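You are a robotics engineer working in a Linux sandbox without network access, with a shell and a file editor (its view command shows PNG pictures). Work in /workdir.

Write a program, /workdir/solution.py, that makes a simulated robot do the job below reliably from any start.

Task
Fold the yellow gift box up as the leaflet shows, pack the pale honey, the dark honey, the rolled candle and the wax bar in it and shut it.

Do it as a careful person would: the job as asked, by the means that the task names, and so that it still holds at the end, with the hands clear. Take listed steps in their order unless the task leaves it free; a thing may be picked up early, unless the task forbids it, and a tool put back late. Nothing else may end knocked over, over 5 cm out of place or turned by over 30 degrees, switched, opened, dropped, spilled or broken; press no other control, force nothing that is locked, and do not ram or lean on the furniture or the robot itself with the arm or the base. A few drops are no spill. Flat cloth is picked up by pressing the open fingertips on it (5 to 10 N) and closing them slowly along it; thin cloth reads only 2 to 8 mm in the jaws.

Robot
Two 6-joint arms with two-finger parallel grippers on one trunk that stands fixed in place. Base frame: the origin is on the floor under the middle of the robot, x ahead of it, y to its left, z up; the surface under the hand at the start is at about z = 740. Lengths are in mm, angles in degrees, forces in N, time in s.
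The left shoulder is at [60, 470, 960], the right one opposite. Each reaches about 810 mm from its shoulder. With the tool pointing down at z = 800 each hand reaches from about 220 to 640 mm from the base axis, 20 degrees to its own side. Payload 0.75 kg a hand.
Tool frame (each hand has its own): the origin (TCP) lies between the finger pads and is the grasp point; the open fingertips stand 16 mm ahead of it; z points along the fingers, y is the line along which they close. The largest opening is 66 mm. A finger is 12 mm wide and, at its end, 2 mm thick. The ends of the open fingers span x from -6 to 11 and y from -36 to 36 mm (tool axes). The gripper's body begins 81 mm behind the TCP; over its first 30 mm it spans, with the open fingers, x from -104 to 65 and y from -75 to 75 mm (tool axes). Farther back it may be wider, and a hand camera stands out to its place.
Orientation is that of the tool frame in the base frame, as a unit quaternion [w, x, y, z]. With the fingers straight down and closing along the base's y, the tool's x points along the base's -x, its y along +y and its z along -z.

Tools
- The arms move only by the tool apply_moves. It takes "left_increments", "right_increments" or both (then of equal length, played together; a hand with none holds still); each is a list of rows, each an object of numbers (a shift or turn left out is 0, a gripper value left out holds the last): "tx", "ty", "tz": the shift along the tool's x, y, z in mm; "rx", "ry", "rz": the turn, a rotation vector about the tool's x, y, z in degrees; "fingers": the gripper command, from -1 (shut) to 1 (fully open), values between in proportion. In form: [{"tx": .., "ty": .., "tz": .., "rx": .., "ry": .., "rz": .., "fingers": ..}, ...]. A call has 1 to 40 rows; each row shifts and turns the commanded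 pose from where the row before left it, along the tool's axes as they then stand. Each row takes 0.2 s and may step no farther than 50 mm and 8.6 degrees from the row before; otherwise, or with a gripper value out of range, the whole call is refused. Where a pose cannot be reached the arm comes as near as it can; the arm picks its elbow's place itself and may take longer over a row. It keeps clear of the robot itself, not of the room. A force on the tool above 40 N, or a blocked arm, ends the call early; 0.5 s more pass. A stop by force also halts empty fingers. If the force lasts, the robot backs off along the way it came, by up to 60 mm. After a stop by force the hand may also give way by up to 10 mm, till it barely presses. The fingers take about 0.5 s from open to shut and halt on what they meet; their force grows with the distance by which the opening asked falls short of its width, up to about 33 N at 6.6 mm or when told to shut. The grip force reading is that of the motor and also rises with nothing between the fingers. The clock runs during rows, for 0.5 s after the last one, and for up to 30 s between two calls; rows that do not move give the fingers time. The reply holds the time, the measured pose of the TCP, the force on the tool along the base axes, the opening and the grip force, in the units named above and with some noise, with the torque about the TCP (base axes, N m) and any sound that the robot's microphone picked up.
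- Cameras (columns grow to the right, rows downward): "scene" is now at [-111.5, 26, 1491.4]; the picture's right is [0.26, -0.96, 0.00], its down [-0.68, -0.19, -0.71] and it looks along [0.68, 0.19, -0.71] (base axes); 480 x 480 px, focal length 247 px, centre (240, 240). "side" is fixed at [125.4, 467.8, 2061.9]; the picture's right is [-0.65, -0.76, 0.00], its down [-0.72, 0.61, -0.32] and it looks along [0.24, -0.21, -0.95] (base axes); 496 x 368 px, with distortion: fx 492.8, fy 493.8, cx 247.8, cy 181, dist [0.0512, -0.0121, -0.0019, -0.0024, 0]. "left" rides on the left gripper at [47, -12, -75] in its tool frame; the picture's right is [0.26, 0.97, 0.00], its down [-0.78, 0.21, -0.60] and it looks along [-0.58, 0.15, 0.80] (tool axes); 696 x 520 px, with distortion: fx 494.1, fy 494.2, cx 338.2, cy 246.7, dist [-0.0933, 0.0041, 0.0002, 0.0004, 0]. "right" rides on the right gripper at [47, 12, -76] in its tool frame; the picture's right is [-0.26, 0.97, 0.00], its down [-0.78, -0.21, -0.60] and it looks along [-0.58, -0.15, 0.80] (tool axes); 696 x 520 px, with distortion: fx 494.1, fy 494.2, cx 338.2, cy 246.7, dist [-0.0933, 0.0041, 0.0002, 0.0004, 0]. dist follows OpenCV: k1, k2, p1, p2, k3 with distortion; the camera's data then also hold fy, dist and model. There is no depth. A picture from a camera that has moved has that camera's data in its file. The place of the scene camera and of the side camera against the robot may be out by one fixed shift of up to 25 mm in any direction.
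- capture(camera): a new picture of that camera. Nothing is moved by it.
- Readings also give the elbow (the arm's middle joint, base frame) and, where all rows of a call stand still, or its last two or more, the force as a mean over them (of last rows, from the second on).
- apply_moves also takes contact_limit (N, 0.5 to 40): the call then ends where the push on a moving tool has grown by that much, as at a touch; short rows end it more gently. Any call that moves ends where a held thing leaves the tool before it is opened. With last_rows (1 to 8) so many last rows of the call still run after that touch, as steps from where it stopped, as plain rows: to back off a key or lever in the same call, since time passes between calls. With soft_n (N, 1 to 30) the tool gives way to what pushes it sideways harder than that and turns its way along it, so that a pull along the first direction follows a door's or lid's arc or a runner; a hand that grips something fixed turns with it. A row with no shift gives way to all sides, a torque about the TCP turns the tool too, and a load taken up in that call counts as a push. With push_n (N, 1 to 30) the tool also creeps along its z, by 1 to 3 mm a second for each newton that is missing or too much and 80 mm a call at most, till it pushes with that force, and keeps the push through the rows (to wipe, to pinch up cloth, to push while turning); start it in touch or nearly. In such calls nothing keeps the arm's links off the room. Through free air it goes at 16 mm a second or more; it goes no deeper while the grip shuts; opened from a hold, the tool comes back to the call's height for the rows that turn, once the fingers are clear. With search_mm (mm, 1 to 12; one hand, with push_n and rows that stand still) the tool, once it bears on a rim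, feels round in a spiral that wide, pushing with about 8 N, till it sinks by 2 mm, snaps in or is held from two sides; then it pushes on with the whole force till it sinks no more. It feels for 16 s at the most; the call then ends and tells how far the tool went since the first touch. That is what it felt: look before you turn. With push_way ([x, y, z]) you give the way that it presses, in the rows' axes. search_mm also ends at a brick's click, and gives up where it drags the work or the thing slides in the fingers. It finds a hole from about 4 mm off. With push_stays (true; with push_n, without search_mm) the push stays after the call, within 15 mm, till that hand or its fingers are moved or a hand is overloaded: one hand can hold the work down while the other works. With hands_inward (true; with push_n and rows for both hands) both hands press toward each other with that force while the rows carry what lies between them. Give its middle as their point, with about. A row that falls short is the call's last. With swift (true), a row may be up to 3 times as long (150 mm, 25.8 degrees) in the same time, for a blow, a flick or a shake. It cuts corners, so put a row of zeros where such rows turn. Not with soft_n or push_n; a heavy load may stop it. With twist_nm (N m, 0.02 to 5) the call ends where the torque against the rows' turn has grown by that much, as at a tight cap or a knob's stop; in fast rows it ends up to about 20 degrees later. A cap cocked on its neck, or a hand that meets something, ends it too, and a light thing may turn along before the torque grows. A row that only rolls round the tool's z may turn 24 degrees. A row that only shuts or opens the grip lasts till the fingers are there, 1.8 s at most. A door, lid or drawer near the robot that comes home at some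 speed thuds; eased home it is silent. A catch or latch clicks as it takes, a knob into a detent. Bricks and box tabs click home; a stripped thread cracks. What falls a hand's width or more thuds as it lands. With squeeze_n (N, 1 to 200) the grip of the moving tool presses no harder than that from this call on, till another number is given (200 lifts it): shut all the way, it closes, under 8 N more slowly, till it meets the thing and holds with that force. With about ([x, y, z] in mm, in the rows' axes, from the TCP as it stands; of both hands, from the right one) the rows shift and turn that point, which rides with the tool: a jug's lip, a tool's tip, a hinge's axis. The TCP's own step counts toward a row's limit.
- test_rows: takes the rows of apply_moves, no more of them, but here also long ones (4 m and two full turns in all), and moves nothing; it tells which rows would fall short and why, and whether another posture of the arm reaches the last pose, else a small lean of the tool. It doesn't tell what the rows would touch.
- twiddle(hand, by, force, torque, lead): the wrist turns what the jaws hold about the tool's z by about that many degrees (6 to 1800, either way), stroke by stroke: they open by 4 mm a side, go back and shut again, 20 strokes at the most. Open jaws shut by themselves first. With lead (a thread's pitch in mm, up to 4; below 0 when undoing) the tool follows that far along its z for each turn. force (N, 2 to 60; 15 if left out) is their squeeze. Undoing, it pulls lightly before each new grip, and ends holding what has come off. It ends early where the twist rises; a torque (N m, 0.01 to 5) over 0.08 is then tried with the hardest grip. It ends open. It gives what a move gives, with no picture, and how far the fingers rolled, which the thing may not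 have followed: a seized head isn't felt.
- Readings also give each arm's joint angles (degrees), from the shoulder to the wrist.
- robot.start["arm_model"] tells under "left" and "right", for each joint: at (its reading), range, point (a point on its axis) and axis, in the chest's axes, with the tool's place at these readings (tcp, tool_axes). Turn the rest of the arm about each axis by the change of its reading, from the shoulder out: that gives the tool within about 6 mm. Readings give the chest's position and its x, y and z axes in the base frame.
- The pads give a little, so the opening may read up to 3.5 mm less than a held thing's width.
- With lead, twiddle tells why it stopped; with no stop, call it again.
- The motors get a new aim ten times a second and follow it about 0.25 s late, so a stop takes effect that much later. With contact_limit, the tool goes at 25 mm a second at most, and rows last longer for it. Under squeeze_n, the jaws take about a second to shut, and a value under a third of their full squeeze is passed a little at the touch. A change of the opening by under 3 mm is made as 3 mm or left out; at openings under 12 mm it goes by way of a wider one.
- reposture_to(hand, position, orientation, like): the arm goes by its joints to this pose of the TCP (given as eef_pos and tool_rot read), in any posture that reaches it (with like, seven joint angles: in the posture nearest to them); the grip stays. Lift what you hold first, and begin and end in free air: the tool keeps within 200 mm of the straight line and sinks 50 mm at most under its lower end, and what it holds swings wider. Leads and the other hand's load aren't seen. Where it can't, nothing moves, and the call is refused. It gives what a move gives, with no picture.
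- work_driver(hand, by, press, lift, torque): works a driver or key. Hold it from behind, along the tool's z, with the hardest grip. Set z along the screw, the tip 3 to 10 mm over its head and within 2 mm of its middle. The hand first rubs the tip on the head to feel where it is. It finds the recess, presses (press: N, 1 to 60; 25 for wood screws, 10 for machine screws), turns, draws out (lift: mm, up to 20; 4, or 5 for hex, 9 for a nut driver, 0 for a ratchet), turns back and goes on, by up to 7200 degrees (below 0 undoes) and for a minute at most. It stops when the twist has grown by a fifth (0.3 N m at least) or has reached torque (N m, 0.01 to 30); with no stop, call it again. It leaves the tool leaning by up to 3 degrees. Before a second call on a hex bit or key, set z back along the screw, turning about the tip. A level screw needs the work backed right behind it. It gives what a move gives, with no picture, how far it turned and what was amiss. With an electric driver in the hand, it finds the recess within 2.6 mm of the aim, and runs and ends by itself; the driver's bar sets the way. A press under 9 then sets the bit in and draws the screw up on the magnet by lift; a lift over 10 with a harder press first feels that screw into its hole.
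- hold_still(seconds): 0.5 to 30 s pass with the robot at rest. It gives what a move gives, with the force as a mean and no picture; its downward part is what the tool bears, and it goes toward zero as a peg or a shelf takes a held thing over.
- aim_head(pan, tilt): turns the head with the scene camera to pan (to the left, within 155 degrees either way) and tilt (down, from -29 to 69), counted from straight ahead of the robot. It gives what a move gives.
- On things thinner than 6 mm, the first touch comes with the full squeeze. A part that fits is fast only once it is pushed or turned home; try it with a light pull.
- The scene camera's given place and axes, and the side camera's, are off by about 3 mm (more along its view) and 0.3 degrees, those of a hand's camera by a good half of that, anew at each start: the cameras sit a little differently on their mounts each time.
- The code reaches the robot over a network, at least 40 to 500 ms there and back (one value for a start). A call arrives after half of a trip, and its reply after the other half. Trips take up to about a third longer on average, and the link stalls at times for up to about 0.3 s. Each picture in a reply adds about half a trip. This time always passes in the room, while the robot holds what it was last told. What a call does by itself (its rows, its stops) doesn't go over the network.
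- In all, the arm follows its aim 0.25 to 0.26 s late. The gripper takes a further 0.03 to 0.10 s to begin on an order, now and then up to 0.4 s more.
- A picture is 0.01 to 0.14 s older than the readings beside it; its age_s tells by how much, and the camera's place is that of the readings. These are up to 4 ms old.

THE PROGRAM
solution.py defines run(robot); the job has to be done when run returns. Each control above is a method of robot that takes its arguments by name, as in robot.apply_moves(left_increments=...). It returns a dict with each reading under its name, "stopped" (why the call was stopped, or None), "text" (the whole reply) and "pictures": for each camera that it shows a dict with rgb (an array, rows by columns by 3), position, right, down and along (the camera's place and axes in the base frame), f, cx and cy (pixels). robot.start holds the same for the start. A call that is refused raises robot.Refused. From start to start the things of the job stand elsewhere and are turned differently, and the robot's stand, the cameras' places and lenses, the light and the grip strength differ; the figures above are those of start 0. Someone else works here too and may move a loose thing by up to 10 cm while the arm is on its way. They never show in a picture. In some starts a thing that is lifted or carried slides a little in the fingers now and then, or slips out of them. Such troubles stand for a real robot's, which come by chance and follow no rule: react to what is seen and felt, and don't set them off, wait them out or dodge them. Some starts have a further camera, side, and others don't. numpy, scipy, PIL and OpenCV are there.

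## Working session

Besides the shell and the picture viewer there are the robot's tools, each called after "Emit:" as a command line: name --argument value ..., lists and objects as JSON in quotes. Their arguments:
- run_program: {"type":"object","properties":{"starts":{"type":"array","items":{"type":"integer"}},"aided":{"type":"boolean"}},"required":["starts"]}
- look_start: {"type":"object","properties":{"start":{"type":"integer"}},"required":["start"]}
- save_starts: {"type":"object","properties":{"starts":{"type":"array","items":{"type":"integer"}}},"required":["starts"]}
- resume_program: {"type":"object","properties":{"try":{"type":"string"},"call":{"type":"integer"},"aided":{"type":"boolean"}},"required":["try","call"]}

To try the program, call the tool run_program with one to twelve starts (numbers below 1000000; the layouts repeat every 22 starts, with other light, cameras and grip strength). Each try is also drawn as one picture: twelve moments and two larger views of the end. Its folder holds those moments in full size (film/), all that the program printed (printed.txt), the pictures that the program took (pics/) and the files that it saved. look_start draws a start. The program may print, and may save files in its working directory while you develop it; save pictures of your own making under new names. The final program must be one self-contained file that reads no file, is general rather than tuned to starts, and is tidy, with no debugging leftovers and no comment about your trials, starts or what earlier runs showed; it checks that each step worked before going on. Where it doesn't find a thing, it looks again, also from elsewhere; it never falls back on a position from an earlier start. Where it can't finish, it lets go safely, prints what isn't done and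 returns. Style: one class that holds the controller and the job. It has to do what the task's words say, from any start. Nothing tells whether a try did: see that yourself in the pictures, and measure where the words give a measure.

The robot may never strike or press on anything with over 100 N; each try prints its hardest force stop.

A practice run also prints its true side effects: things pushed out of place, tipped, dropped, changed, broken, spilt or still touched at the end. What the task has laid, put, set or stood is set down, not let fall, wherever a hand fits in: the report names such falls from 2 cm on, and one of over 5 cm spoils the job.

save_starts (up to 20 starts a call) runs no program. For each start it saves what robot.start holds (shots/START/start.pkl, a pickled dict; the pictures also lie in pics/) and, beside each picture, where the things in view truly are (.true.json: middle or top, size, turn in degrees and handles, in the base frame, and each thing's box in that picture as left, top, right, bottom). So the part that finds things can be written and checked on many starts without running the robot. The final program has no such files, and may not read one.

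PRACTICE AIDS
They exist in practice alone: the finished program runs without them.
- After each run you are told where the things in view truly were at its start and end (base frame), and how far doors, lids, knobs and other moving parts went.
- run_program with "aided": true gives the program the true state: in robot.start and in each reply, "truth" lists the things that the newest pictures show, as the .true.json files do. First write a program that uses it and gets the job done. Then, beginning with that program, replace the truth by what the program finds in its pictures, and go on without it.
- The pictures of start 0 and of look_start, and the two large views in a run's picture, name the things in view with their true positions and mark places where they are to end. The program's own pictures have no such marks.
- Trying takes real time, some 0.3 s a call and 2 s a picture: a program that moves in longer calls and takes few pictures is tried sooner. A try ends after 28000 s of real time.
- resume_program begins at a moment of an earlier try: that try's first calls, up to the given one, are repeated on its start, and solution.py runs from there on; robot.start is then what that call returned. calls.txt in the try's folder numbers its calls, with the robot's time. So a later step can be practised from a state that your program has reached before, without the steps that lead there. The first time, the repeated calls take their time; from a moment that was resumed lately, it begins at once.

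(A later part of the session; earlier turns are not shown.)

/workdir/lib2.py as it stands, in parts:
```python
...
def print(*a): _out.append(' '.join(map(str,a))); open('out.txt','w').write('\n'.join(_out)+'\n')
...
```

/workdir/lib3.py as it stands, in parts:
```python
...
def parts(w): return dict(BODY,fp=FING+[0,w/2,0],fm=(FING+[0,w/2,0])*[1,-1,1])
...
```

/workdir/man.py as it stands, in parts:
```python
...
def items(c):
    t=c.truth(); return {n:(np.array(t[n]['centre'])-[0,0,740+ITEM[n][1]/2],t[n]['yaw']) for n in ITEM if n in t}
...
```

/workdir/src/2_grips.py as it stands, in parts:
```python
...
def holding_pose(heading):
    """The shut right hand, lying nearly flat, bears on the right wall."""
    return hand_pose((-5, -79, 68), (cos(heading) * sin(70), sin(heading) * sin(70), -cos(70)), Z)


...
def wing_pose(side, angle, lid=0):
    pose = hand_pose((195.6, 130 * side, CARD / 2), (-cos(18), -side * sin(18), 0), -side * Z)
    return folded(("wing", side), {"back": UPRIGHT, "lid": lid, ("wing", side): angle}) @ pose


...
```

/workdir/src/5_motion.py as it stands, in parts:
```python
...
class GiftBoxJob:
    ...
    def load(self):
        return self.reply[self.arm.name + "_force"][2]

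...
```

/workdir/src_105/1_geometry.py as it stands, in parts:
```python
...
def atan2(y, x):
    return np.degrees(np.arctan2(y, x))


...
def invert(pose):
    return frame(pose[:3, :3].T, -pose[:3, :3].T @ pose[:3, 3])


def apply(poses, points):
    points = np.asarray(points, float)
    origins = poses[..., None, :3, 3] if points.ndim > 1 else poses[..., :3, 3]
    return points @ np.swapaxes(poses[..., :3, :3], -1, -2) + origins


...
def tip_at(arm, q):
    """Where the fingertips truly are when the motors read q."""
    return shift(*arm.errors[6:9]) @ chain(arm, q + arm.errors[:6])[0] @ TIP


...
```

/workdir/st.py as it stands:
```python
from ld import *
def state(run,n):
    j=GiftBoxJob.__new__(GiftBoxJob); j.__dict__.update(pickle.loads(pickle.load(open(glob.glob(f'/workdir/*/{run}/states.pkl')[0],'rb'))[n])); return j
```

Emit:
run_program --starts '[2,5,7,9]' --aided true

```text
start 2: the program ran to its end; ended at 1186 s after 520 calls; force stops 0; side effects: none; picture: runs/106_start2/film.png
truly, at the start (base frame, mm): yellow gift box middle [405.0, 415.0, 741.0], turned -115.0 degrees; pale honey middle [422.0, -77.0, 767.0], turned 123.0 degrees; yellow gift box inside top [409.0, 413.0, 743.0], turned -115.0 degrees; dark honey middle [379.0, -9.0, 767.0], turned 123.0 degrees; rolled candle middle [506.0, -23.0, 765.0], turned 123.0 degrees; wax bar middle [463.0, 44.0, 758.0], turned -147.0 degrees; yellow gift box front wall middle [326.0, 452.0, 741.0], turned to 0.0 degrees (shut 90.0, open 0.0); yellow gift box back wall middle [485.0, 378.0, 741.0], turned to -0.0 degrees (shut 90.0, open 0.0); yellow gift box right outer wall middle [352.0, 302.0, 741.0], turned to -0.0 degrees (shut 90.0, open 0.0); yellow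 gift box right front ear middle [278.0, 347.0, 741.0], turned to -0.0 degrees (shut 90.0, open 0.0); yellow gift box right back ear middle [435.0, 274.0, 741.0], turned to 0.0 degrees (shut 90.0, open 0.0); yellow gift box right wall top middle [338.0, 270.0, 741.0], turned to 0.0 degrees (shut 90.0, open 0.0); yellow gift box left outer wall middle [458.0, 528.0, 741.0], turned to -0.0 degrees (shut 90.0, open 0.0); yellow gift box left front ear middle [375.0, 556.0, 741.0], turned to -0.0 degrees (shut 90.0, open 0.0); yellow gift box left back ear middle [532.0, 483.0, 741.0], turned to 0.0 degrees (shut 90.0, open 0.0); yellow gift box right inner wall middle [323.0, 239.0, 741.0], turned to 0.0 degrees (shut 90.0, open 0.0)
truly, at the end (base frame, mm): yellow gift box middle [384.0, 271.0, 741.0], turned -132.0 degrees; pale honey middle [372.0, 220.0, 762.0], turned 136.0 degrees; yellow gift box inside top [387.0, 268.0, 743.0], turned -132.0 degrees; dark honey middle [408.0, 261.0, 762.0], turned 154.0 degrees; rolled candle middle [366.0, 264.0, 760.0], turned -116.0 degrees; wax bar middle [413.0, 304.0, 753.0], turned 140.0 degrees; yellow gift box lid middle [384.0, 271.0, 803.0], turned to 90.6 degrees (shut 90.0, open 0.0); yellow gift box right wall top middle [324.0, 203.0, 805.0], turned to 88.9 degrees (shut 90.0, open 0.0); yellow gift box front wall middle [341.0, 309.0, 773.0], turned to 89.2 degrees (shut 90.0, open 0.0); yellow gift box tuck flap middle [343.0, 307.0, 773.0], turned to 89.0 degrees (shut 90.0, open 0.0); yellow gift box left wall top middle [444.0, 338.0, 805.0], turned to 82.3 degrees (shut 90.0, open 0.0); yellow gift box right front ear middle [300.0, 224.0, 772.0], turned to 89.5 degrees (shut 90.0, open 0.0); yellow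 gift box right lid wing middle [330.0, 210.0, 780.0], turned to 91.8 degrees (shut 90.0, open 0.0); yellow gift box right inner wall middle [327.0, 206.0, 774.0], turned to 90.4 degrees (shut 90.0, open 0.0); yellow gift box right outer wall middle [322.0, 201.0, 773.0], turned to 89.6 degrees (shut 90.0, open 0.0); yellow gift box left front ear middle [420.0, 359.0, 772.0], turned to 89.5 degrees (shut 90.0, open 0.0)
truly, parts that move: yellow gift box front wall turns from 90 (shut) to 0 (open) degrees: 0 at the start, -0.3 to 147.3 on the way, 89.2 at the end; yellow gift box back wall turns from 90 (shut) to 0 (open) degrees: -0 at the start, -0 to 147.3 on the way, 91.1 at the end; yellow gift box right outer wall turns from 90 (shut) to 0 (open) degrees: -0 at the start, -0 to 90.5 on the way, 89.6 at the end; yellow gift box right front ear turns from 90 (shut) to 0 (open) degrees: -0 at the start, -11.3 to 153 on the way, 89.5 at the end; yellow gift box right back ear turns from 90 (shut) to 0 (open) degrees: 0 at the start, -11.7 to 165.2 on the way, 89.5 at the end; yellow gift box right wall top turns from 90 (shut) to 0 (open) degrees: 0 at the start, -0.1 to 99.4 on the way, 88.9 at the end; yellow gift box left outer wall turns from 90 (shut) to 0 (open) degrees: -0 at the start, -0 to 90.4 on the way, 89.6 at the end; yellow gift box left front ear turns from 90 (shut) to 0 (open) degrees: -0 at the start, -24 to 147 on the way, 89.5 at the end

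start 5: the program ran to its end; ended at 1206 s after 554 calls; force stops 0; side effects: none; picture: runs/106_start5/film.png
truly, at the start (base frame, mm): yellow gift box middle [292.0, 275.0, 741.0], turned -77.0 degrees; pale honey middle [395.0, -36.0, 767.0], turned -20.0 degrees; yellow gift box inside top [296.0, 276.0, 743.0], turned -77.0 degrees; dark honey middle [470.0, -64.0, 767.0], turned -20.0 degrees; rolled candle middle [360.0, -130.0, 765.0], turned -20.0 degrees; wax bar middle [435.0, -158.0, 758.0], turned 70.0 degrees; yellow gift box lid middle [462.0, 314.0, 741.0], turned to -0.0 degrees (shut 90.0, open 0.0); yellow gift box back wall middle [378.0, 295.0, 741.0], turned to -0.0 degrees (shut 90.0, open 0.0); yellow gift box left lid wing middle [439.0, 417.0, 741.0], turned to 0.0 degrees (shut 90.0, open 0.0); yellow gift box left back ear middle [351.0, 407.0, 741.0], turned to 0.0 degrees (shut 90.0, open 0.0); yellow gift box tuck flap middle [543.0, 333.0, 741.0], turned to -0.0 degrees (shut 90.0, open 0.0); yellow gift box right lid wing middle [487.0, 212.0, 741.0], turned to 0.0 degrees (shut 90.0, open 0.0); yellow gift box right back ear middle [403.0, 183.0, 741.0], turned to 0.0 degrees (shut 90.0, open 0.0); yellow gift box left outer wall middle [264.0, 397.0, 741.0], turned to -0.0 degrees (shut 90.0, open 0.0); yellow gift box left wall top middle [256.0, 431.0, 741.0], turned to 0.0 degrees (shut 90.0, open 0.0); yellow gift box right outer wall middle [321.0, 153.0, 741.0], turned to -0.0 degrees (shut 90.0, open 0.0)
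truly, at the end (base frame, mm): yellow gift box middle [386.0, 278.0, 741.0], turned -125.0 degrees; pale honey middle [383.0, 226.0, 762.0], turned -27.0 degrees; yellow gift box inside top [389.0, 276.0, 743.0], turned -125.0 degrees; dark honey middle [412.0, 270.0, 762.0], turned -7.0 degrees; rolled candle middle [363.0, 269.0, 760.0], turned 86.0 degrees; wax bar middle [409.0, 314.0, 753.0], turned 146.0 degrees; yellow gift box lid middle [386.0, 278.0, 804.0], turned to 89.4 degrees (shut 90.0, open 0.0); yellow gift box tuck flap middle [341.0, 309.0, 776.0], turned to 90.3 degrees (shut 90.0, open 0.0); yellow gift box front wall middle [339.0, 311.0, 773.0], turned to 89.3 degrees (shut 90.0, open 0.0); yellow gift box right wall top middle [334.0, 204.0, 805.0], turned to 88.4 degrees (shut 90.0, open 0.0); yellow gift box left wall top middle [437.0, 352.0, 805.0], turned to 82.8 degrees (shut 90.0, open 0.0); yellow gift box right front ear middle [308.0, 223.0, 772.0], turned to 89.5 degrees (shut 90.0, open 0.0); yellow gift box right lid wing middle [340.0, 212.0, 781.0], turned to 94.1 degrees (shut 90.0, open 0.0); yellow gift box left front ear middle [411.0, 371.0, 772.0], turned to 89.5 degrees (shut 90.0, open 0.0); yellow gift box left lid wing middle [432.0, 345.0, 781.0], turned to 92.5 degrees (shut 90.0, open 0.0); yellow gift box right inner wall middle [336.0, 207.0, 774.0], turned to 90.9 degrees (shut 90.0, open 0.0)
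truly, parts that move: yellow gift box lid turns from 90 (shut) to 0 (open) degrees: -0 at the start, -4.7 to 89.4 on the way, 89.4 at the end; yellow gift box back wall turns from 90 (shut) to 0 (open) degrees: -0 at the start, -0 to 148.3 on the way, 91.2 at the end; yellow gift box left lid wing turns from 90 (shut) to 0 (open) degrees: 0 at the start, 0 to 159.7 on the way, 92.5 at the end; yellow gift box left back ear turns from 90 (shut) to 0 (open) degrees: 0 at the start, -27.8 to 139.6 on the way, 89.5 at the end; yellow gift box tuck flap turns from 90 (shut) to 0 (open) degrees: -0 at the start, -32.9 to 132.5 on the way, 90.3 at the end; yellow gift box right lid wing turns from 90 (shut) to 0 (open) degrees: 0 at the start, 0 to 158.8 on the way, 94.1 at the end; yellow gift box right back ear turns from 90 (shut) to 0 (open) degrees: 0 at the start, -13 to 133.2 on the way, 89.5 at the end; yellow gift box left outer wall turns from 90 (shut) to 0 (open) degrees: -0 at the start, -0 to 90.4 on the way, 89.6 at the end

start 7: the program ran to its end; ended at 635 s after 299 calls; force stops 0; side effects: none; picture: runs/106_start7/film.png
truly, at the start (base frame, mm): yellow gift box middle [424.0, 284.0, 741.0], turned -112.0 degrees; pale honey middle [380.0, -136.0, 767.0], turned 44.0 degrees; yellow gift box inside top [428.0, 283.0, 743.0], turned -112.0 degrees; dark honey middle [437.0, -80.0, 767.0], turned 44.0 degrees; rolled candle middle [449.0, -208.0, 765.0], turned 44.0 degrees; wax bar middle [507.0, -152.0, 758.0], turned 134.0 degrees; yellow gift box right wall top middle [365.0, 136.0, 741.0], turned to 0.0 degrees (shut 90.0, open 0.0); yellow gift box right inner wall middle [352.0, 104.0, 741.0], turned to 0.0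 degrees (shut 90.0, open 0.0); yellow gift box right outer wall middle [378.0, 168.0, 741.0], turned to -0.0 degrees (shut 90.0, open 0.0); yellow gift box right front ear middle [301.0, 209.0, 741.0], turned to -0.0 degrees (shut 90.0, open 0.0); honey gift fittings board middle [443.0, -144.0, 744.0], turned 44.0 degrees; yellow gift box right back ear middle [462.0, 145.0, 741.0], turned to 0.0 degrees (shut 90.0, open 0.0); yellow gift box front wall middle [343.0, 317.0, 741.0], turned to 0.0 degrees (shut 90.0, open 0.0); yellow gift box back wall middle [506.0, 251.0, 741.0], turned to -0.0 degrees (shut 90.0, open 0.0); yellow gift box right lid wing middle [547.0, 121.0, 741.0], turned to 0.0 degrees (shut 90.0, open 0.0); yellow gift box lid middle [586.0, 219.0, 741.0], turned to -0.0 degrees (shut 90.0, open 0.0)
truly, at the end (base frame, mm): yellow gift box middle [439.0, 325.0, 741.0], turned -106.0 degrees; pale honey middle [380.0, -136.0, 767.0], turned 44.0 degrees; yellow gift box inside top [443.0, 324.0, 743.0], turned -106.0 degrees; dark honey middle [437.0, -80.0, 767.0], turned 44.0 degrees; rolled candle middle [449.0, -208.0, 765.0], turned 44.0 degrees; wax bar middle [507.0, -152.0, 758.0], turned 134.0 degrees; yellow gift box tuck flap middle [503.0, 307.0, 942.0], turned to -0.0 degrees (shut 90.0, open 0.0); yellow gift box lid middle [499.0, 308.0, 859.0], turned to -0.2 degrees (shut 90.0, open 0.0); yellow gift box front wall middle [383.0, 340.0, 773.0], turned to 87.5 degrees (shut 90.0, open 0.0); yellow gift box left wall top middle [463.0, 412.0, 805.0], turned to 81.1 degrees (shut 90.0, open 0.0); yellow gift box left lid wing middle [527.0, 410.0, 860.0], turned to 0.3 degrees (shut 90.0, open 0.0); yellow gift box right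 lid wing middle [470.0, 207.0, 860.0], turned to 0.3 degrees (shut 90.0, open 0.0); yellow gift box left front ear middle [431.0, 420.0, 773.0], turned to 89.5 degrees (shut 90.0, open 0.0); yellow gift box right front ear middle [383.0, 245.0, 773.0], turned to 85.5 degrees (shut 90.0, open 0.0); yellow gift box left inner wall middle [462.0, 408.0, 775.0], turned to 98.1 degrees (shut 90.0, open 0.0); yellow gift box left outer wall middle [464.0, 415.0, 773.0], turned to 89.6 degrees (shut 90.0, open 0.0)
truly, parts that move: yellow gift box right wall top turns from 90 (shut) to 0 (open) degrees: 0 at the start, 0 to 1.2 on the way, 1.1 at the end; yellow gift box right inner wall turns from 90 (shut) to 0 (open) degrees: 0 at the start, -0.2 to 1.2 on the way, 1.2 at the end; yellow gift box right outer wall turns from 90 (shut) to 0 (open) degrees: -0 at the start, -0 to 77.4 on the way, 38.4 at the end; yellow gift box right front ear turns from 90 (shut) to 0 (open) degrees: -0 at the start, -8.5 to 152 on the way, 85.5 at the end; yellow gift box right back ear turns from 90 (shut) to 0 (open) degrees: 0 at the start, -10.9 to 134.5 on the way, 77.9 at the end; yellow gift box front wall turns from 90 (shut) to 0 (open) degrees: 0 at the start, 0 to 145.6 on the way, 87.5 at the end; yellow gift box back wall turns from 90 (shut) to 0 (open) degrees: -0 at the start, -0 to 146.6 on the way, 87.4 at the end; yellow gift box right lid wing turns from 90 (shut) to 0 (open) degrees: 0 at the start, 0 to 0.4 on the way, 0.3 at the end

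start 9: the program ran to its end; ended at 1316 s after 612 calls; force stops 1, the hardest at 40 N; side effects: none; picture: runs/106_start9/film.png
truly, at the start (base frame, mm): yellow gift box middle [430.0, 183.0, 741.0], turned -51.0 degrees; pale honey middle [467.0, -192.0, 767.0], turned 167.0 degrees; yellow gift box inside top [433.0, 186.0, 743.0], turned -51.0 degrees; dark honey middle [389.0, -175.0, 767.0], turned 167.0 degrees; rolled candle middle [489.0, -94.0, 765.0], turned 167.0 degrees; wax bar middle [411.0, -77.0, 758.0], turned -103.0 degrees; yellow gift box left outer wall middle [352.0, 281.0, 741.0], turned to -0.0 degrees (shut 90.0, open 0.0); yellow gift box left front ear middle [290.0, 219.0, 741.0], turned to -0.0 degrees (shut 90.0, open 0.0); yellow gift box front wall middle [361.0, 129.0, 741.0], turned to 0.0 degrees (shut 90.0, open 0.0); yellow gift box left wall top middle [330.0, 308.0, 741.0], turned to 0.0 degrees (shut 90.0, open 0.0); yellow gift box left back ear middle [426.0, 327.0, 741.0], turned to 0.0 degrees (shut 90.0, open 0.0); yellow gift box back wall middle [499.0, 238.0, 741.0], turned to -0.0 degrees (shut 90.0, open 0.0); yellow gift box left inner wall middle [309.0, 335.0, 741.0], turned to 0.0 degrees (shut 90.0, open 0.0); yellow gift box right front ear middle [434.0, 40.0, 741.0], turned to -0.0 degrees (shut 90.0, open 0.0); yellow gift box right outer wall middle [508.0, 86.0, 741.0], turned to -0.0 degrees (shut 90.0, open 0.0); honey gift fittings board middle [439.0, -135.0, 744.0], turned 167.0 degrees
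truly, at the end (base frame, mm): yellow gift box middle [403.0, 267.0, 741.0], turned -132.0 degrees; pale honey middle [393.0, 221.0, 762.0], turned -92.0 degrees; yellow gift box inside top [406.0, 265.0, 743.0], turned -132.0 degrees; dark honey middle [424.0, 264.0, 762.0], turned 177.0 degrees; rolled candle middle [382.0, 263.0, 760.0], turned -87.0 degrees; wax bar middle [431.0, 305.0, 753.0], turned -39.0 degrees; yellow gift box lid middle [403.0, 267.0, 803.0], turned to 90.3 degrees (shut 90.0, open 0.0); yellow gift box right wall top middle [343.0, 201.0, 805.0], turned to 86.2 degrees (shut 90.0, open 0.0); yellow gift box tuck flap middle [363.0, 304.0, 774.0], turned to 89.4 degrees (shut 90.0, open 0.0); yellow gift box front wall middle [361.0, 306.0, 773.0], turned to 89.3 degrees (shut 90.0, open 0.0); yellow gift box left wall top middle [464.0, 334.0, 805.0], turned to 86.5 degrees (shut 90.0, open 0.0); yellow gift box right front ear middle [319.0, 222.0, 772.0], turned to 89.5 degrees (shut 90.0, open 0.0); yellow gift box right lid wing middle [349.0, 207.0, 780.0], turned to 93.2 degrees (shut 90.0, open 0.0); yellow gift box right inner wall middle [345.0, 204.0, 774.0], turned to 93.1 degrees (shut 90.0, open 0.0); yellow gift box right outer wall middle [340.0, 198.0, 773.0], turned to 89.6 degrees (shut 90.0, open 0.0); yellow gift box left front ear middle [440.0, 356.0, 772.0], turned to 89.5 degrees (shut 90.0, open 0.0)
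truly, parts that move: yellow gift box left outer wall turns from 90 (shut) to 0 (open) degrees: -0 at the start, -0 to 90.4 on the way, 89.6 at the end; yellow gift box left front ear turns from 90 (shut) to 0 (open) degrees: -0 at the start, -23.9 to 151 on the way, 89.5 at the end; yellow gift box front wall turns from 90 (shut) to 0 (open) degrees: 0 at the start, -0.2 to 147.2 on the way, 89.3 at the end; yellow gift box left wall top turns from 90 (shut) to 0 (open) degrees: 0 at the start, -0.1 to 98.3 on the way, 86.5 at the end; yellow gift box left back ear turns from 90 (shut) to 0 (open) degrees: 0 at the start, -23.8 to 141.4 on the way, 89.5 at the end; yellow gift box back wall turns from 90 (shut) to 0 (open) degrees: -0 at the start, -0.1 to 147.1 on the way, 91.2 at the end; yellow gift box left inner wall turns from 90 (shut) to 0 (open) degrees: 0 at the start, 0 to 105.5 on the way, 92.8 at the end; yellow gift box right front ear turns from 90 (shut) to 0 (open) degrees: -0 at the start, -11.1 to 152.3 on the way, 89.5 at the end
```

View /workdir/runs/106_start2/film.png

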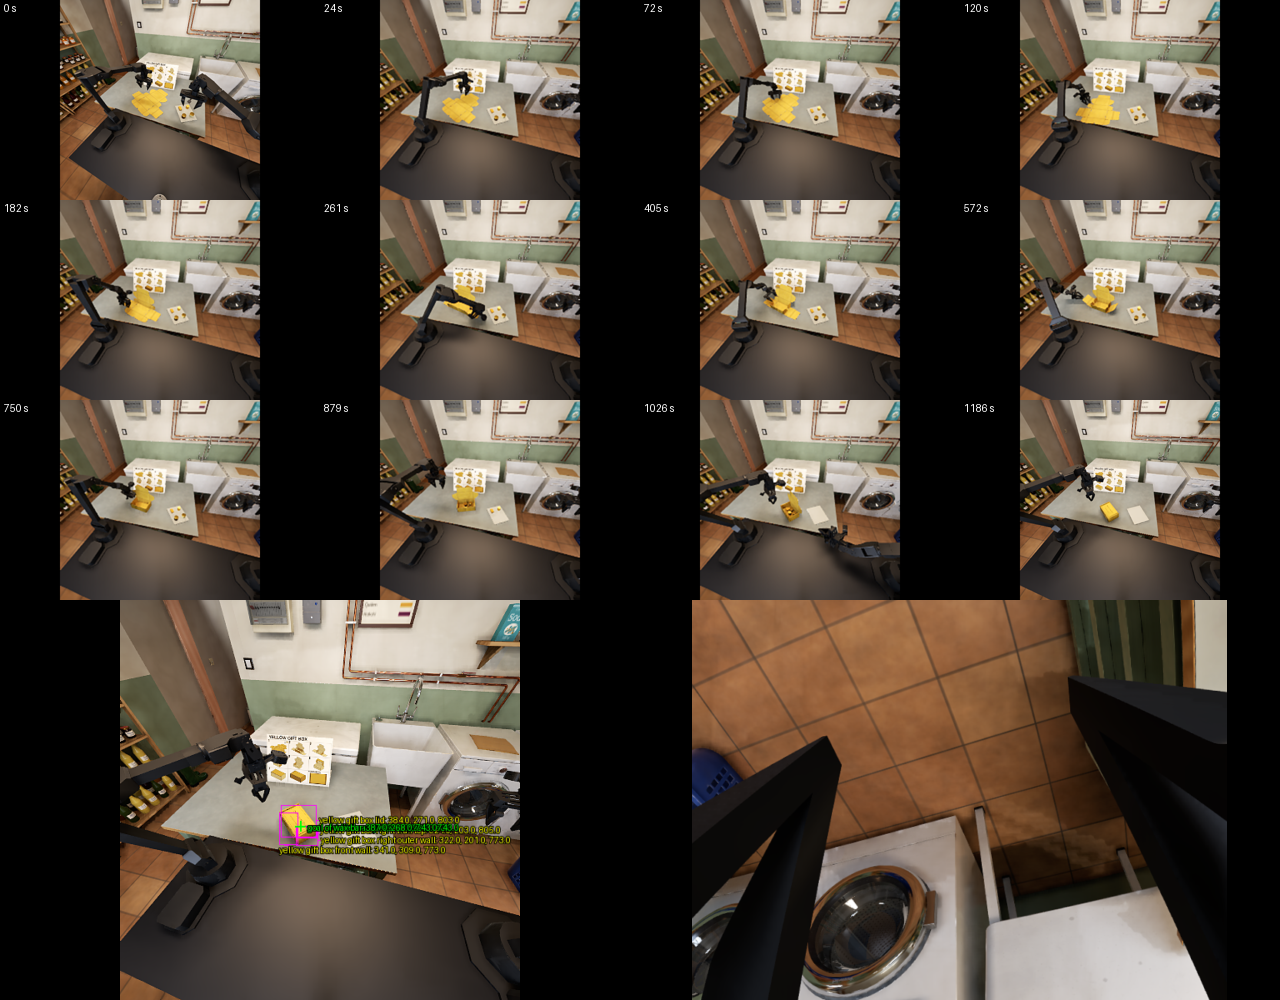

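```bash
cd /workdir && ./keep 106 && cp -r src src_106 && ./sm 106 'FAIL|HALT|STOP|heard' 170; ./lg 106 7 285 300
```

```text
== 106_start2: #520 END t=1186
279 heard: click, click
309 heard: click, click
FAIL pack ('dark honey',) the fingers missed the dark honey
== 106_start5: #554 END t=1206
286 heard: click, click
312 heard: click, click
FAIL fold_wing (-1,) the crease ('wing', -1) stands at 84 degrees only
== 106_start7: #295 step15 lock_side[-1] t=629
289 heard: click, click
FAIL lock_side (-1,) the arm can't reach the work
FAIL lock_side (-1,) the arm can't reach the work
HALT the arm can't reach the work
== 106_start9: #612 END t=1316
288 heard: click, click
317 heard: click, click
FAIL pack ('dark honey',) the fingers missed the dark honey
533 STOP stopped in row 16 (left hand): the force on the tool passed its limit at 40 N (the readings are from [ 20 -123 144] e [0. 0. 0.] F [-5 2 -2] w 3.6 box[ 7 -2 2]-1
FAIL fold_wing (-1,) stopped in row 16 (left hand): the force on the tool passed its limit at 40 N (the reading
285 stroke [-8 88 21] e [-0.2 -0.7 -2.3] F [-3 -2 4] w 16.6 box[-12 0 1]-0/0 liw=94 lwt=76
286 stroke [-8 90 22] e [-1.4 -0.7 -1. ] F [2 0 -4] w 13.0 box[-13 0 3]-1/0 liw=104 lwt=71
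287 stroke [-8 90 23] e [-2.1 -0.8 -1.1] F [5 1 -5] w 8.4 box[-13 -2 3]-0/1 liw=106 lwt=74
288 stroke [-8 90 22] e [-0.8 -1. -2.8] F [-6 0 3] w 8.4 box[-12 -2 2]-0/0 
289 heard: click, click
289 seat_tabs [-8 86 20] e [-1. 2.6 -0.7] F [0 4 9] w 12.0 box[-12 -5 2]0/0 liw=99 low=90 lwt=81
290 stroke [-8 90 26] e [-0.3 -0.3 0.4] F [-3 -1 -5] w 40.4 box[-11 -6 1]-1/0 fw=88 bw=87
291 stroke [-8 90 92] e [-1.5 2.3 -0.6] F [-1 -1 -6] w 40.4 box[-11 -6 1]-1/0 
LOOK 1 [448.6 323.2 -15.6] d [9.9 -1.8 0.1] lwt=89/81 liw=89/98 row=17/39
#295 step15 lock_side[-1] t=629
FAIL lock_side (-1,) the arm can't reach the work
LOOK 1 [449.1 322.9 -15.6] d [10.4 -2. 0.1] lwt=89/81 liw=89/98 row=17/39
FAIL lock_side (-1,) the arm can't reach the work
HALT the arm can't reach the work
```

```bash
cd /workdir && grep '^#' data/106_start2/out.txt | tail -12 | tr '\n' ' '; echo; ./lg 106 2 340 392; grep -h GOODS data/106_start*/out.txt
```

```text
#332 step19 carry['packing'] t=753 #341 step20 pack['pale honey'] t=772 #359 step21 pack['dark honey'] t=809 #388 step22 pack['rolled candle'] t=876 #425 step23 pack['wax bar'] t=949 #444 step24 carry['lid'] t=988 #454 step25 fold_wing[-1] t=1014 #473 step26 fold_wing[1] t=1064 #483 step27 fold_tuck[] t=1093 #494 step28 shut_lid[] t=1121 #513 step29 press_lid[] t=1174 #520 END t=1186 
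LOOK 1 [456. 342.3 20.3] d [0.7 6.5 1.3] lwt=89/82 liw=89/97
PLACE packing [456. 342.3 20.3] -> [456. 342.3 20.3] [30. 30.]
#341 step20 pack['pale honey'] t=772
GOODS left pale [429. -71.2 15. 8. ] d[7. 5.8]
347 settle [-168 -381 28] e [0.2 0.9 -2.7] F [1 -5 -5] w 65.9 box[-3 -6 1]-1/0 
348 settle [-168 -381 28] e [0.6 -0.2 0.6] F [-1 1 -5] w 65.9 box[-3 -6 1]-1/0 
349 grip [-168 -381 28] e [2.9 -0.2 1.9] F [2 -8 0] w 37.3 box[-3 -6 1]-1/0 
350 take [-168 -381 73] e [-1.1 -1.1 -0.3] F [1 0 -4] w 37.3 box[-3 -6 1]-1/0 
352 pack [28 -40 68] e [0.6 -1.7 -0.6] F [-3 3 2] w 37.3 box[-3 -6 1]-1/0 
353 set_down [28 -40 29] e [-0.5 0.7 -1.6] F [-2 -1 2] w 37.3 box[-3 -6 1]-1/0 
354 settle [28 -40 29] e [0.3 0. -0.7] F [2 -1 -4] w 37.3 box[-3 -6 1]-1/0 
355 set_down [28 -40 23] e [0.4 -0.7 -0.6] F [-5 4 5] w 37.3 box[-3 -7 1]-1/0 
356 grip [28 -40 23] e [0.8 -0.9 -0.8] F [-3 3 3] w 45.4 box[-6 -13 1]1/0 
357 set_down [28 -40 98] e [2.7 -0.5 1.9] F [0 0 -4] w 45.2 box[-6 -13 1]1/0 
LOOK 1 [455. 335.8 23. ] d [0.3 7.7 1.1] lwt=89/82 liw=89/97
#359 step21 pack['dark honey'] t=809
GOODS left dark [384.8 -4.2 8.5 8. ] d[5.8 4.8]
365 settle [-195 -288 28] e [0.5 0.4 -0.9] F [0 -1 -5] w 66.0 box[-3 -7 1]-1/0 
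366 grip [-195 -288 28] e [2.4 1. 0.2] F [0 -3 -4] w 0.0 box[-3 -7 1]-1/0 
FAIL pack ('dark honey',) the fingers missed the dark honey
367 grip [-195 -288 28] e [2.9 0.6 0.5] F [1 -2 -5] w 30.0 box[-3 -7 1]-1/0 
368 let_go [-205 -275 63] e [0.6 -0.4 0.1] F [1 -8 -4] w 30.0 box[-3 -7 1]-1/0 
LOOK 1 [455.2 336.2 22.9] d [0.5 8. 1.1] lwt=89/82 liw=89/97
GOODS left dark [414.8 -49. 7.5 8. ] d[5.8 5. ]
378 settle [-188 -342 28] e [0.2 0. -0.1] F [0 1 -4] w 66.0 box[-4 -7 1]-1/0 
379 grip [-188 -342 28] e [-0.4 -1. 2.6] F [-1 0 -1] w 37.1 box[-4 -7 1]-1/0 
380 take [-188 -342 73] e [1.1 -0.1 -0.7] F [1 -3 -5] w 37.1 box[-4 -7 1]-1/0 
382 pack [28 11 68] e [1.2 -0.9 -0.1] F [-4 4 3] w 37.1 box[-4 -7 1]-1/0 
383 set_down [28 11 29] e [-0.8 -0.2 -0.5] F [0 0 2] w 37.1 box[-4 -7 1]-1/0 
384 set_down [28 11 23] e [-0.4 -0.6 0.4] F [-5 5 7] w 37.1 box[-4 -7 1]-1/0 
385 grip [28 11 23] e [-0.6 -0.5 -0.2] F [-4 5 3] w 45.0 box[-3 -8 1]-1/0 
386 set_down [28 11 98] e [1.3 0. -0. ] F [-1 1 -6] w 45.0 box[-3 -8 1]-1/0 
LOOK 1 [455.7 335.6 23. ] d [0.4 7.8 1.2] lwt=89/82 liw=89/97
#388 step22 pack['rolled candle'] t=876
GOODS right roll [512. -14.8 0. 8. ] d[6. 8.2]
GOODS right pale [428.  -71.    5.5   8. ] d[6. 6.] dark [383.5  -4.   -3.    8. ] d[4.5 5. ] roll [511.5 -15.2 -14.5   8. ] d[5.5 7.8] wax  [467.5  51.8  34.    8. ] d[4.5 7.8]
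GOODS left pale [429.  -71.2  15.    8. ] d[7.  5.8]
GOODS left dark [384.8  -4.2   8.5   8. ] d[5.8 4.8]
GOODS left dark [414.8 -49.    7.5   8. ] d[5.8 5. ]
GOODS right roll [512.  -14.8   0.    8. ] d[6.  8.2]
GOODS left roll [280.   38.5 -12.    0. ] d[4.  3.5]
GOODS left wax  [467.8  51.5  33.5   8. ] d[4.8 7.5]
GOODS right pale [383.5 -42.8 -19.    8. ] d[-11.5  -6.8] dark [457.  -70.5 -22.5   8. ] d[-13.   -6.5] roll [ 348.8 -135.2   10.5    8. ] d[-11.2  -5.2] wax  [ 423.  -163.2   68.5    8. ] d[-12.   -5.2]
GOODS left pale [386.  -39.5  11.    8. ] d[-9.  -3.5]
GOODS left dark [461.  -67.2   8.    8. ] d[-9.  -3.2]
GOODS right roll [ 348.  -135.2    7.5    8. ] d[-12.   -5.2]
GOODS left roll [281.  -17.8  -8.5   0. ] d[-8.  -2.8]
GOODS right wax  [ 422.5 -163.5   69.5    8. ] d[-13.5  -5.5]
GOODS left wax  [300.5 -20.2  80.    0. ] d[-8.5 -3.2]
GOODS right pale [ 387.2 -136.5   16.5    8. ] d[ 7.2 -0.5] dark [445.  -80.5 -14.5   8. ] d[ 8.  -0.5] roll [ 457.  -208.5    2.     8. ] d[ 8.  -0.5] wax  [ 514.8 -152.5  -46.     8. ] d[ 7.8 -0.5]
GOODS right pale [ 452.2 -199.5    9.     8. ] d[-14.8  -7.5] dark [ 375. -182.   11.    8.] d[-14.  -7.] roll [ 475.  -102.5   17.5    8. ] d[-14.   -8.5] wax  [397.5 -84.2  77.    8. ] d[-13.5  -7.2]
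GOODS right pale [ 451.5 -200.    -3.5    8. ] d[-15.5  -8. ]
GOODS left pale [281.    4.2  13.    0. ] d[-11.   -4.8]
GOODS right dark [ 373.2 -182.5   19.     8. ] d[-15.8  -7.5]
GOODS left dark [280.5 -17.8   5.    0. ] d[-11.5  -4.8]
GOODS left dark [325.   32.2 -10.5   0. ] d[-11.   -5.8]
GOODS right roll [ 475.  -102.5    7.     8. ] d[-14.   -8.5]
GOODS left roll [281.8   4.8  -5.    0. ] d[-11.2  -5.2]
GOODS right wax  [397.  -84.2  77.    8. ] d[-14.   -7.2]
GOODS left wax  [300.  -16.5  80.    0. ] d[-12.   -4.5]
```

```bash
cd /workdir && ./lg 106 9 516 612 'travel|reposture|settle'
```

```text
516 carry [-136 26 61] e [1. -1. -1.2] F [0 0 -5] w 30.0 box[-87 -16 1]-50/0 
LOOK 1 [393.2 266.6 -37.8] d [-7.9 -6.4 -0.8]
PLACE lid [393.2 266.6 -37.8] -> [393.2 266.6 -37.8] [16. 16.]
#518 step25 fold_wing[-1] t=1091
521 approach [-5 -79 76] e [-4.2 -2.6 -7.3] F [2 -11 3] w 0.0 box[2 10 1]1/0 
524 hold_box [-5 -79 68] e [1.2 1.4 1.3] F [3 -11 7] w 0.0 box[3 10 1]1/0 
525 press [-5 -79 68] e [0.9 1.5 1.3] F [1 7 14] w 0.0 box[3 10 1]1/0 
526 press [-5 -79 68] e [0.6 1.5 1.2] F [2 2 19] w 0.0 box[3 10 1]1/0 
LOOK 1 [393.6 266.8 -37.8] d [-8.3 -6.3 -0.6]
532 grip [57 -130 141] e [-0.8 0. -2.6] F [3 2 9] w 2.0 box[3 10 2]1/1 
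533 STOP row 16 (left hand): the force on the tool passed its limit at 40 N (the readings are from [20 -123 144] e [0. 0. 0.] F [-5 2 -2] w 3.6 box[7 
FAIL fold_wing (-1,) row 16 (left hand): the force on the tool passed its limit at 40 N (the reading
534 grip [20 -123 144] e [0.3 2.8 0.2] F [-3 4 2] w 29.6 box[11 3 1]-8/0 rlw=36 lid=-1 bw=89
535 let_go [11 -121 183] e [0.3 -2.9 -2.7] F [0 1 -5] w 30.4 box[11 3 1]-8/0 rlw=27
539 free_box [44 -355 203] e [-15.8 -4.4 35.9] F [-2 6 -3] w 0.0 box[11 3 1]-8/0 
LOOK 1 [395.6 256.5 -47.1] d [-8.6 -5.8 -1. ] rlw=26/27
547 approach [-5 -79 76] e [-27.3 1.8 64.7] F [5 -11 4] w 0.0 box[2 10 1]1/0 
550 hold_box [-5 -79 68] e [-15.1 1.8 24.9] F [4 -6 3] w 0.0 box[2 10 1]1/0 
551 press [-5 -79 68] e [-24.5 -2.4 26.4] F [-2 4 0] w 0.0 box[2 10 1]1/0 
552 press [-5 -79 68] e [-23.8 -3.9 19.2] F [-1 3 3] w 0.0 box[2 10 1]1/0 
553 press [-5 -79 68] e [-22.1 -7.3 2.5] F [0 0 2] w 0.0 box[2 10 1]1/0 
554 press [-5 -79 68] e [-21.8 -7.6 0.7] F [1 -2 11] w 0.0 box[2 10 1]1/0 
555 press [-5 -79 68] e [-21.9 -7.6 0.6] F [2 -7 17] w 0.0 box[2 10 1]1/0 
LOOK 1 [396.2 255.9 -47. ] d [-7.9 -6.3 -0.7]
561 grip [38 -125 141] e [1.1 0.5 2.4] F [2 0 0] w 2.0 box[1 10 2]1/0 
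562 fold_wing [46 -36 141] e [2.4 -2.4 3. ] F [-7 -5 3] w 2.4 box[1 10 1]1/0 rlw=160 lid=-4 tuck=-26
563 wait [46 -36 141] e [2.4 -2.3 3.1] F [-7 -5 4] w 2.4 box[1 10 1]1/0 
564 fold_wing [11 -79 142] e [1.5 4.9 5. ] F [5 5 3] w 2.0 box[-7 12 2]6/0 rlw=97 tuck=0 lid=-1
565 grip [11 -79 142] e [1.6 0.2 5. ] F [4 2 0] w 20.0 box[-7 12 1]6/0 rlw=93
LOOK 1 [392.2 262.6 -42.2] d [-8.2 -6.2 -0.9] rlw=89/93
#567 step26 fold_wing[1] t=1200
571 grip [58 130 140] e [1. -0.6 -1. ] F [6 4 0] w 2.0 box[2 10 1]1/0 
572 fold_wing [46 36 141] e [0.5 1.9 -0.3] F [-9 2 -1] w 2.6 box[2 10 2]1/0 llw=159 lid=-5 tuck=-33
573 wait [46 36 141] e [0.2 2.2 -0.2] F [-7 2 -1] w 2.8 box[1 10 2]1/0 
574 fold_wing [11 79 142] e [0.4 0.3 -1. ] F [-7 -3 0] w 1.8 box[3 11 2]0/0 llw=94 lid=-1 tuck=1
575 grip [11 79 142] e [0.5 0.5 -1. ] F [-7 -3 0] w 19.8 box[3 11 2]0/0 llw=92
LOOK 1 [392.6 262.3 -42.8] d [-9.2 -6.3 -0.8] llw=92/92
#577 step27 fold_tuck[] t=1228
580 grip [58 0 218] e [0.2 0. 1.1] F [4 3 0] w 2.0 box[3 11 1]1/0 
581 fold_tuck [17 0 168] e [-0.3 1. 0.4] F [-4 0 6] w 2.0 box[3 11 1]1/0 tuck=99
582 wait [17 0 168] e [-0. 1.1 0.1] F [-5 -1 7] w 2.0 box[3 11 1]1/0 
583 fold_tuck [24 0 199] e [0.7 1.1 0.8] F [1 2 0] w 1.8 box[3 11 2]1/0 tuck=57
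584 grip [24 0 199] e [1.1 0.9 0.7] F [0 0 -5] w 19.8 box[3 11 1]1/0 
585 fold_tuck [-6 17 220] e [0.4 0. 0.2] F [6 4 -3] w 19.8 box[3 11 1]1/0 
LOOK 1 [392.5 261.6 -42.7] d [-9.4 -7. -0.7] tuck=58/56
#587 step28 shut_lid[] t=1255
588 free_box [22 -359 203] e [-4.2 -5.7 11.6] F [-4 6 -5] w 0.0 box[2 11 1]1/0 
LOOK 1 [392.7 262.3 -42.8] d [-9.1 -6.2 -0.8]
595 shut_lid [57 0 181] e [0.4 0.3 0.5] F [15 1 -1] w 66.0 box[2 11 1]1/0 
596 shut_lid [28 0 165] e [0.4 0.3 1.7] F [13 1 1] w 66.0 box[3 11 1]1/0 tuck=69 lid=9 bw=91
597 shut_lid [17 0 148] e [-0.6 0.4 -0.1] F [2 -1 6] w 58.4 box[3 11 1]1/0 tuck=92 lid=14
598 shut_lid [16 0 139] e [0.2 0.2 4.4] F [7 0 2] w 49.6 box[3 11 1]1/0 tuck=105
599 shut_lid [-1 0 123] e [0.1 0.5 4. ] F [8 0 3] w 49.6 box[3 11 1]1/0 tuck=112 lid=30
600 shut_lid [-12 0 98] e [1.2 1.1 3.2] F [5 1 3] w 49.2 box[3 11 1]1/0 tuck=122 lid=44
601 shut_lid [-14 0 83] e [1.2 1.5 3.6] F [2 1 2] w 49.2 box[5 11 1]1/0 tuck=125 lid=56
602 shut_lid [-25 0 80] e [3.2 1.1 2.6] F [-4 0 4] w 66.0 box[4 10 1]1/0 tuck=105 lid=60
603 shut_lid [-30 0 77] e [1.2 1.1 2. ] F [-5 -2 4] w 65.6 box[4 10 1]1/0 lid=76 tuck=101
604 shut_lid [-31 0 72] e [0.9 1. 1.5] F [-7 0 4] w 65.6 box[4 10 1]1/0 lid=86 tuck=94
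LOOK 1 [393.4 260.2 -42.9] d [-9.4 -6.9 -0.7] lid=94/86 tuck=83/94
#606 step29 press_lid[] t=1305
609 press_lid [-45 0 65] e [-0.9 -0.5 -0.8] F [0 -1 4] w 0.0 box[2 12 1]1/0 lid=90 tuck=89
610 press_lid [-45 0 90] e [1.2 0.5 0.1] F [-1 -1 -5] w 0.0 box[2 12 1]1/0 
LOOK 1 [393.1 260.7 -42.9] d [-9.7 -6.4 -0.7] lid=101/90 tuck=81/89
#612 END t=1316
```

```bash
cd /workdir && cat > t.py <<'E'
from st import *
import lib3
from scipy.spatial import cKDTree
def pts(G,w): return {k:apply(G,P) for k,P in lib3.parts(w).items()}
for h in 80,86,93,100,110:
    R=pts(holding_pose(h),0); out=[]
    for a in range(0,165,20):
        L=pts(wing_pose(-1,a),2); out.append((a,*min((round(cKDTree(r).query(l)[0].min()),kl,kr) for kl,l in L.items() for kr,r in R.items())))
    print(h,out[:5])
print(holding_pose(93).round(2),wing_pose(-1,0).round(2))
for r,n in ('106_start2',473),('106_start5',0),('106_start9',533):
    if not n: n=[k for k in pickle.load(open(f'data/{r}/states.pkl','rb'))][-5]
    j=state(r,n); G=invert(j.box)@tip_at(j.right,j.right.q); print(r,j.place,atan2(G[1,2],G[0,2]),j.right.q,j.left.q)
E
python3 t.py; for s in 2 5; do grep -A22 'step25' data/106_start$s/out.txt | grep -v -E "settle|travel" | sed 's/  */ /g' | cut -c1-130; done
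```

```text
80 [(0, 31, 'fp', 'rail'), (20, 5, 'fp', 'rail'), (40, 1, 'fm', 'rail'), (60, 9, 'fm', 'rail'), (80, 28, 'fm', 'rail')]
86 [(0, 21, 'fp', 'rail'), (20, 2, 'fp', 'rail'), (40, 2, 'fm', 'rail'), (60, 8, 'fm', 'rail'), (80, 29, 'fm', 'rail')]
93 [(0, 11, 'fp', 'rail'), (20, 1, 'fp', 'rail'), (40, 1, 'fm', 'rail'), (60, 8, 'fm', 'rail'), (80, 32, 'fm', 'rail')]
100 [(0, 3, 'fp', 'rail'), (20, 1, 'fm', 'rail'), (40, 1, 'fm', 'rail'), (60, 9, 'fm', 'rail'), (80, 35, 'fm', 'rail')]
110 [(0, 1, 'fp', 'rail'), (20, 1, 'fm', 'rail'), (40, 1, 'fm', 'rail'), (60, 11, 'fm', 'rail'), (80, 36, 'fm', 'rail')]
[[ -1.   -0.   -0.1  -5. ]
 [ -0.1   0.3   0.9 -79. ]
 [  0.    0.9  -0.3  68. ]
 [  0.    0.    0.    1. ]] [[  -0.    -1.    -0.    58.2]
 [  -0.9    0.     0.3 -130. ]
 [  -0.3    0.    -0.9  140.5]
 [   0.     0.     0.     1. ]]
106_start2 [381.  279.  -38.4] 96.78582343094975 [  72.3   61.4   63.9 -138.1   18.7 -127.2] [ 40.1 -20.1 105.4   2.8  94.1 -12.9]
106_start5 [381.6 273.3 -33.1] 86.77159148607883 [  71.6   63.2   59.5 -127.4   21.7 -137.7] [ 40.5 -18.7 104.3  -1.3  93.2 -15.8]
106_start9 [393.6 266.8 -37.8] 100.04210976022213 [  67.2   61.9   62.1 -161.    15.9 -104.8] [ 51.5   8.2 113.6 -10.4  39.4  33.8]
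#454 step25 fold_wing[-1] t=1014
457 approach [ -5 -79 76] e [ 1.8 1. -3.8] F [ 3 -11 4] w 0.0 box[ 3 -6 1]-1/0 
460 hold_box [ -5 -79 68] e [-0. 1.2 1.6] F [ 4 -9 7] w 0.0 box[ 3 -6 1]-1/0 
461 press [ -5 -79 68] e [0.2 1.7 1.5] F [ 2 -5 16] w 0.0 box[ 3 -6 1]-1/0 
LOOK 1 [391.9 272.7 -41.6] d [1.8 6.6 1. ] lwt=89/82 liw=89/97
467 grip [ 57 -130 141] e [-0.5 0.3 -2.9] F [ 1 2 12] w 2.0 box[ 3 -6 2]-1/0 
468 fold_wing [ 46 -36 141] e [ 0.7 -8.2 -1.5] F [-8 -7 2] w 2.6 box[-3 -8 2]-3/0 rlw=159 lid=-6 tuck=-34 bw=87
469 wait [ 46 -36 141] e [ 0.8 -8.3 -1.5] F [-8 -7 3] w 2.7 box[-3 -8 1]-3/0 
470 fold_wing [ 11 -79 141] e [-0.2 -0.9 0.3] F [4 2 3] w 2.0 box[-10 -10 1]2/0 rlw=97 lid=-3 tuck=1
471 grip [ 11 -79 141] e [-0.2 -1.4 0.2] F [ 3 0 -1] w 19.9 box[-10 -10 1]2/0 rlw=92 lid=-1 bw=89
LOOK 1 [381. 279. -38.4] d [2.6 7. 1.1] lwt=89/82 liw=89/97 rlw=91/92
#473 step26 fold_wing[1] t=1064
#461 step25 fold_wing[-1] t=972
464 approach [ -5 -79 76] e [-0.6 -1. -5.1] F [ 3 -13 4] w 0.0 box[2 7 1]0/0 
467 hold_box [ -5 -79 68] e [-1.6 -0.1 0.4] F [ 4 -12 6] w 0.0 box[2 7 1]0/0 
468 press [ -5 -79 68] e [-1.6 -0.2 0.4] F [-1 5 15] w 0.0 box[2 7 1]0/0 
LOOK 1 [391.5 265.5 -38.6] d [-4.9 -4.6 -0.4] lwt=90/83 liw=89/96
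474 grip [ 58 -130 141] e [-1.2 0.1 -2.5] F [-7 4 1] w 1.7 box[1 7 2]0/0 
475 fold_wing [ 46 -36 141] e [ 0.7 -7.9 -0.4] F [-8 -7 1] w 2.2 box[10 8 1]-7/0 rlw=154 lid=-4 tuck=-30
476 wait [ 46 -36 141] e [ 0.9 -7.8 -0.5] F [-9 -6 1] w 2.2 box[10 8 1]-7/0 
477 fold_wing [ 11 -79 141] e [-0.2 -4.3 -0.5] F [ 3 -3 0] w 2.0 box[10 8 1]-7/0 rlw=88 lid=-1 tuck=0
478 grip [ 11 -79 141] e [ 0.1 -1.6 -0.3] F [ 3 0 -3] w 19.9 box[10 8 1]-7/0 
LOOK 1 [398.8 261.9 -46.5] d [-5.4 -3.8 -0.6] lwt=90/83 liw=89/96 rlw=84/88
FAIL fold_wing (-1,) the crease ('wing', -1) stands at 84 degrees only
482 free_box [ 85 -348 203] e [ 0.2 1.7 -1.1] F [-3 6 -4] w 0.0 box[1 7 1]1/0 
```

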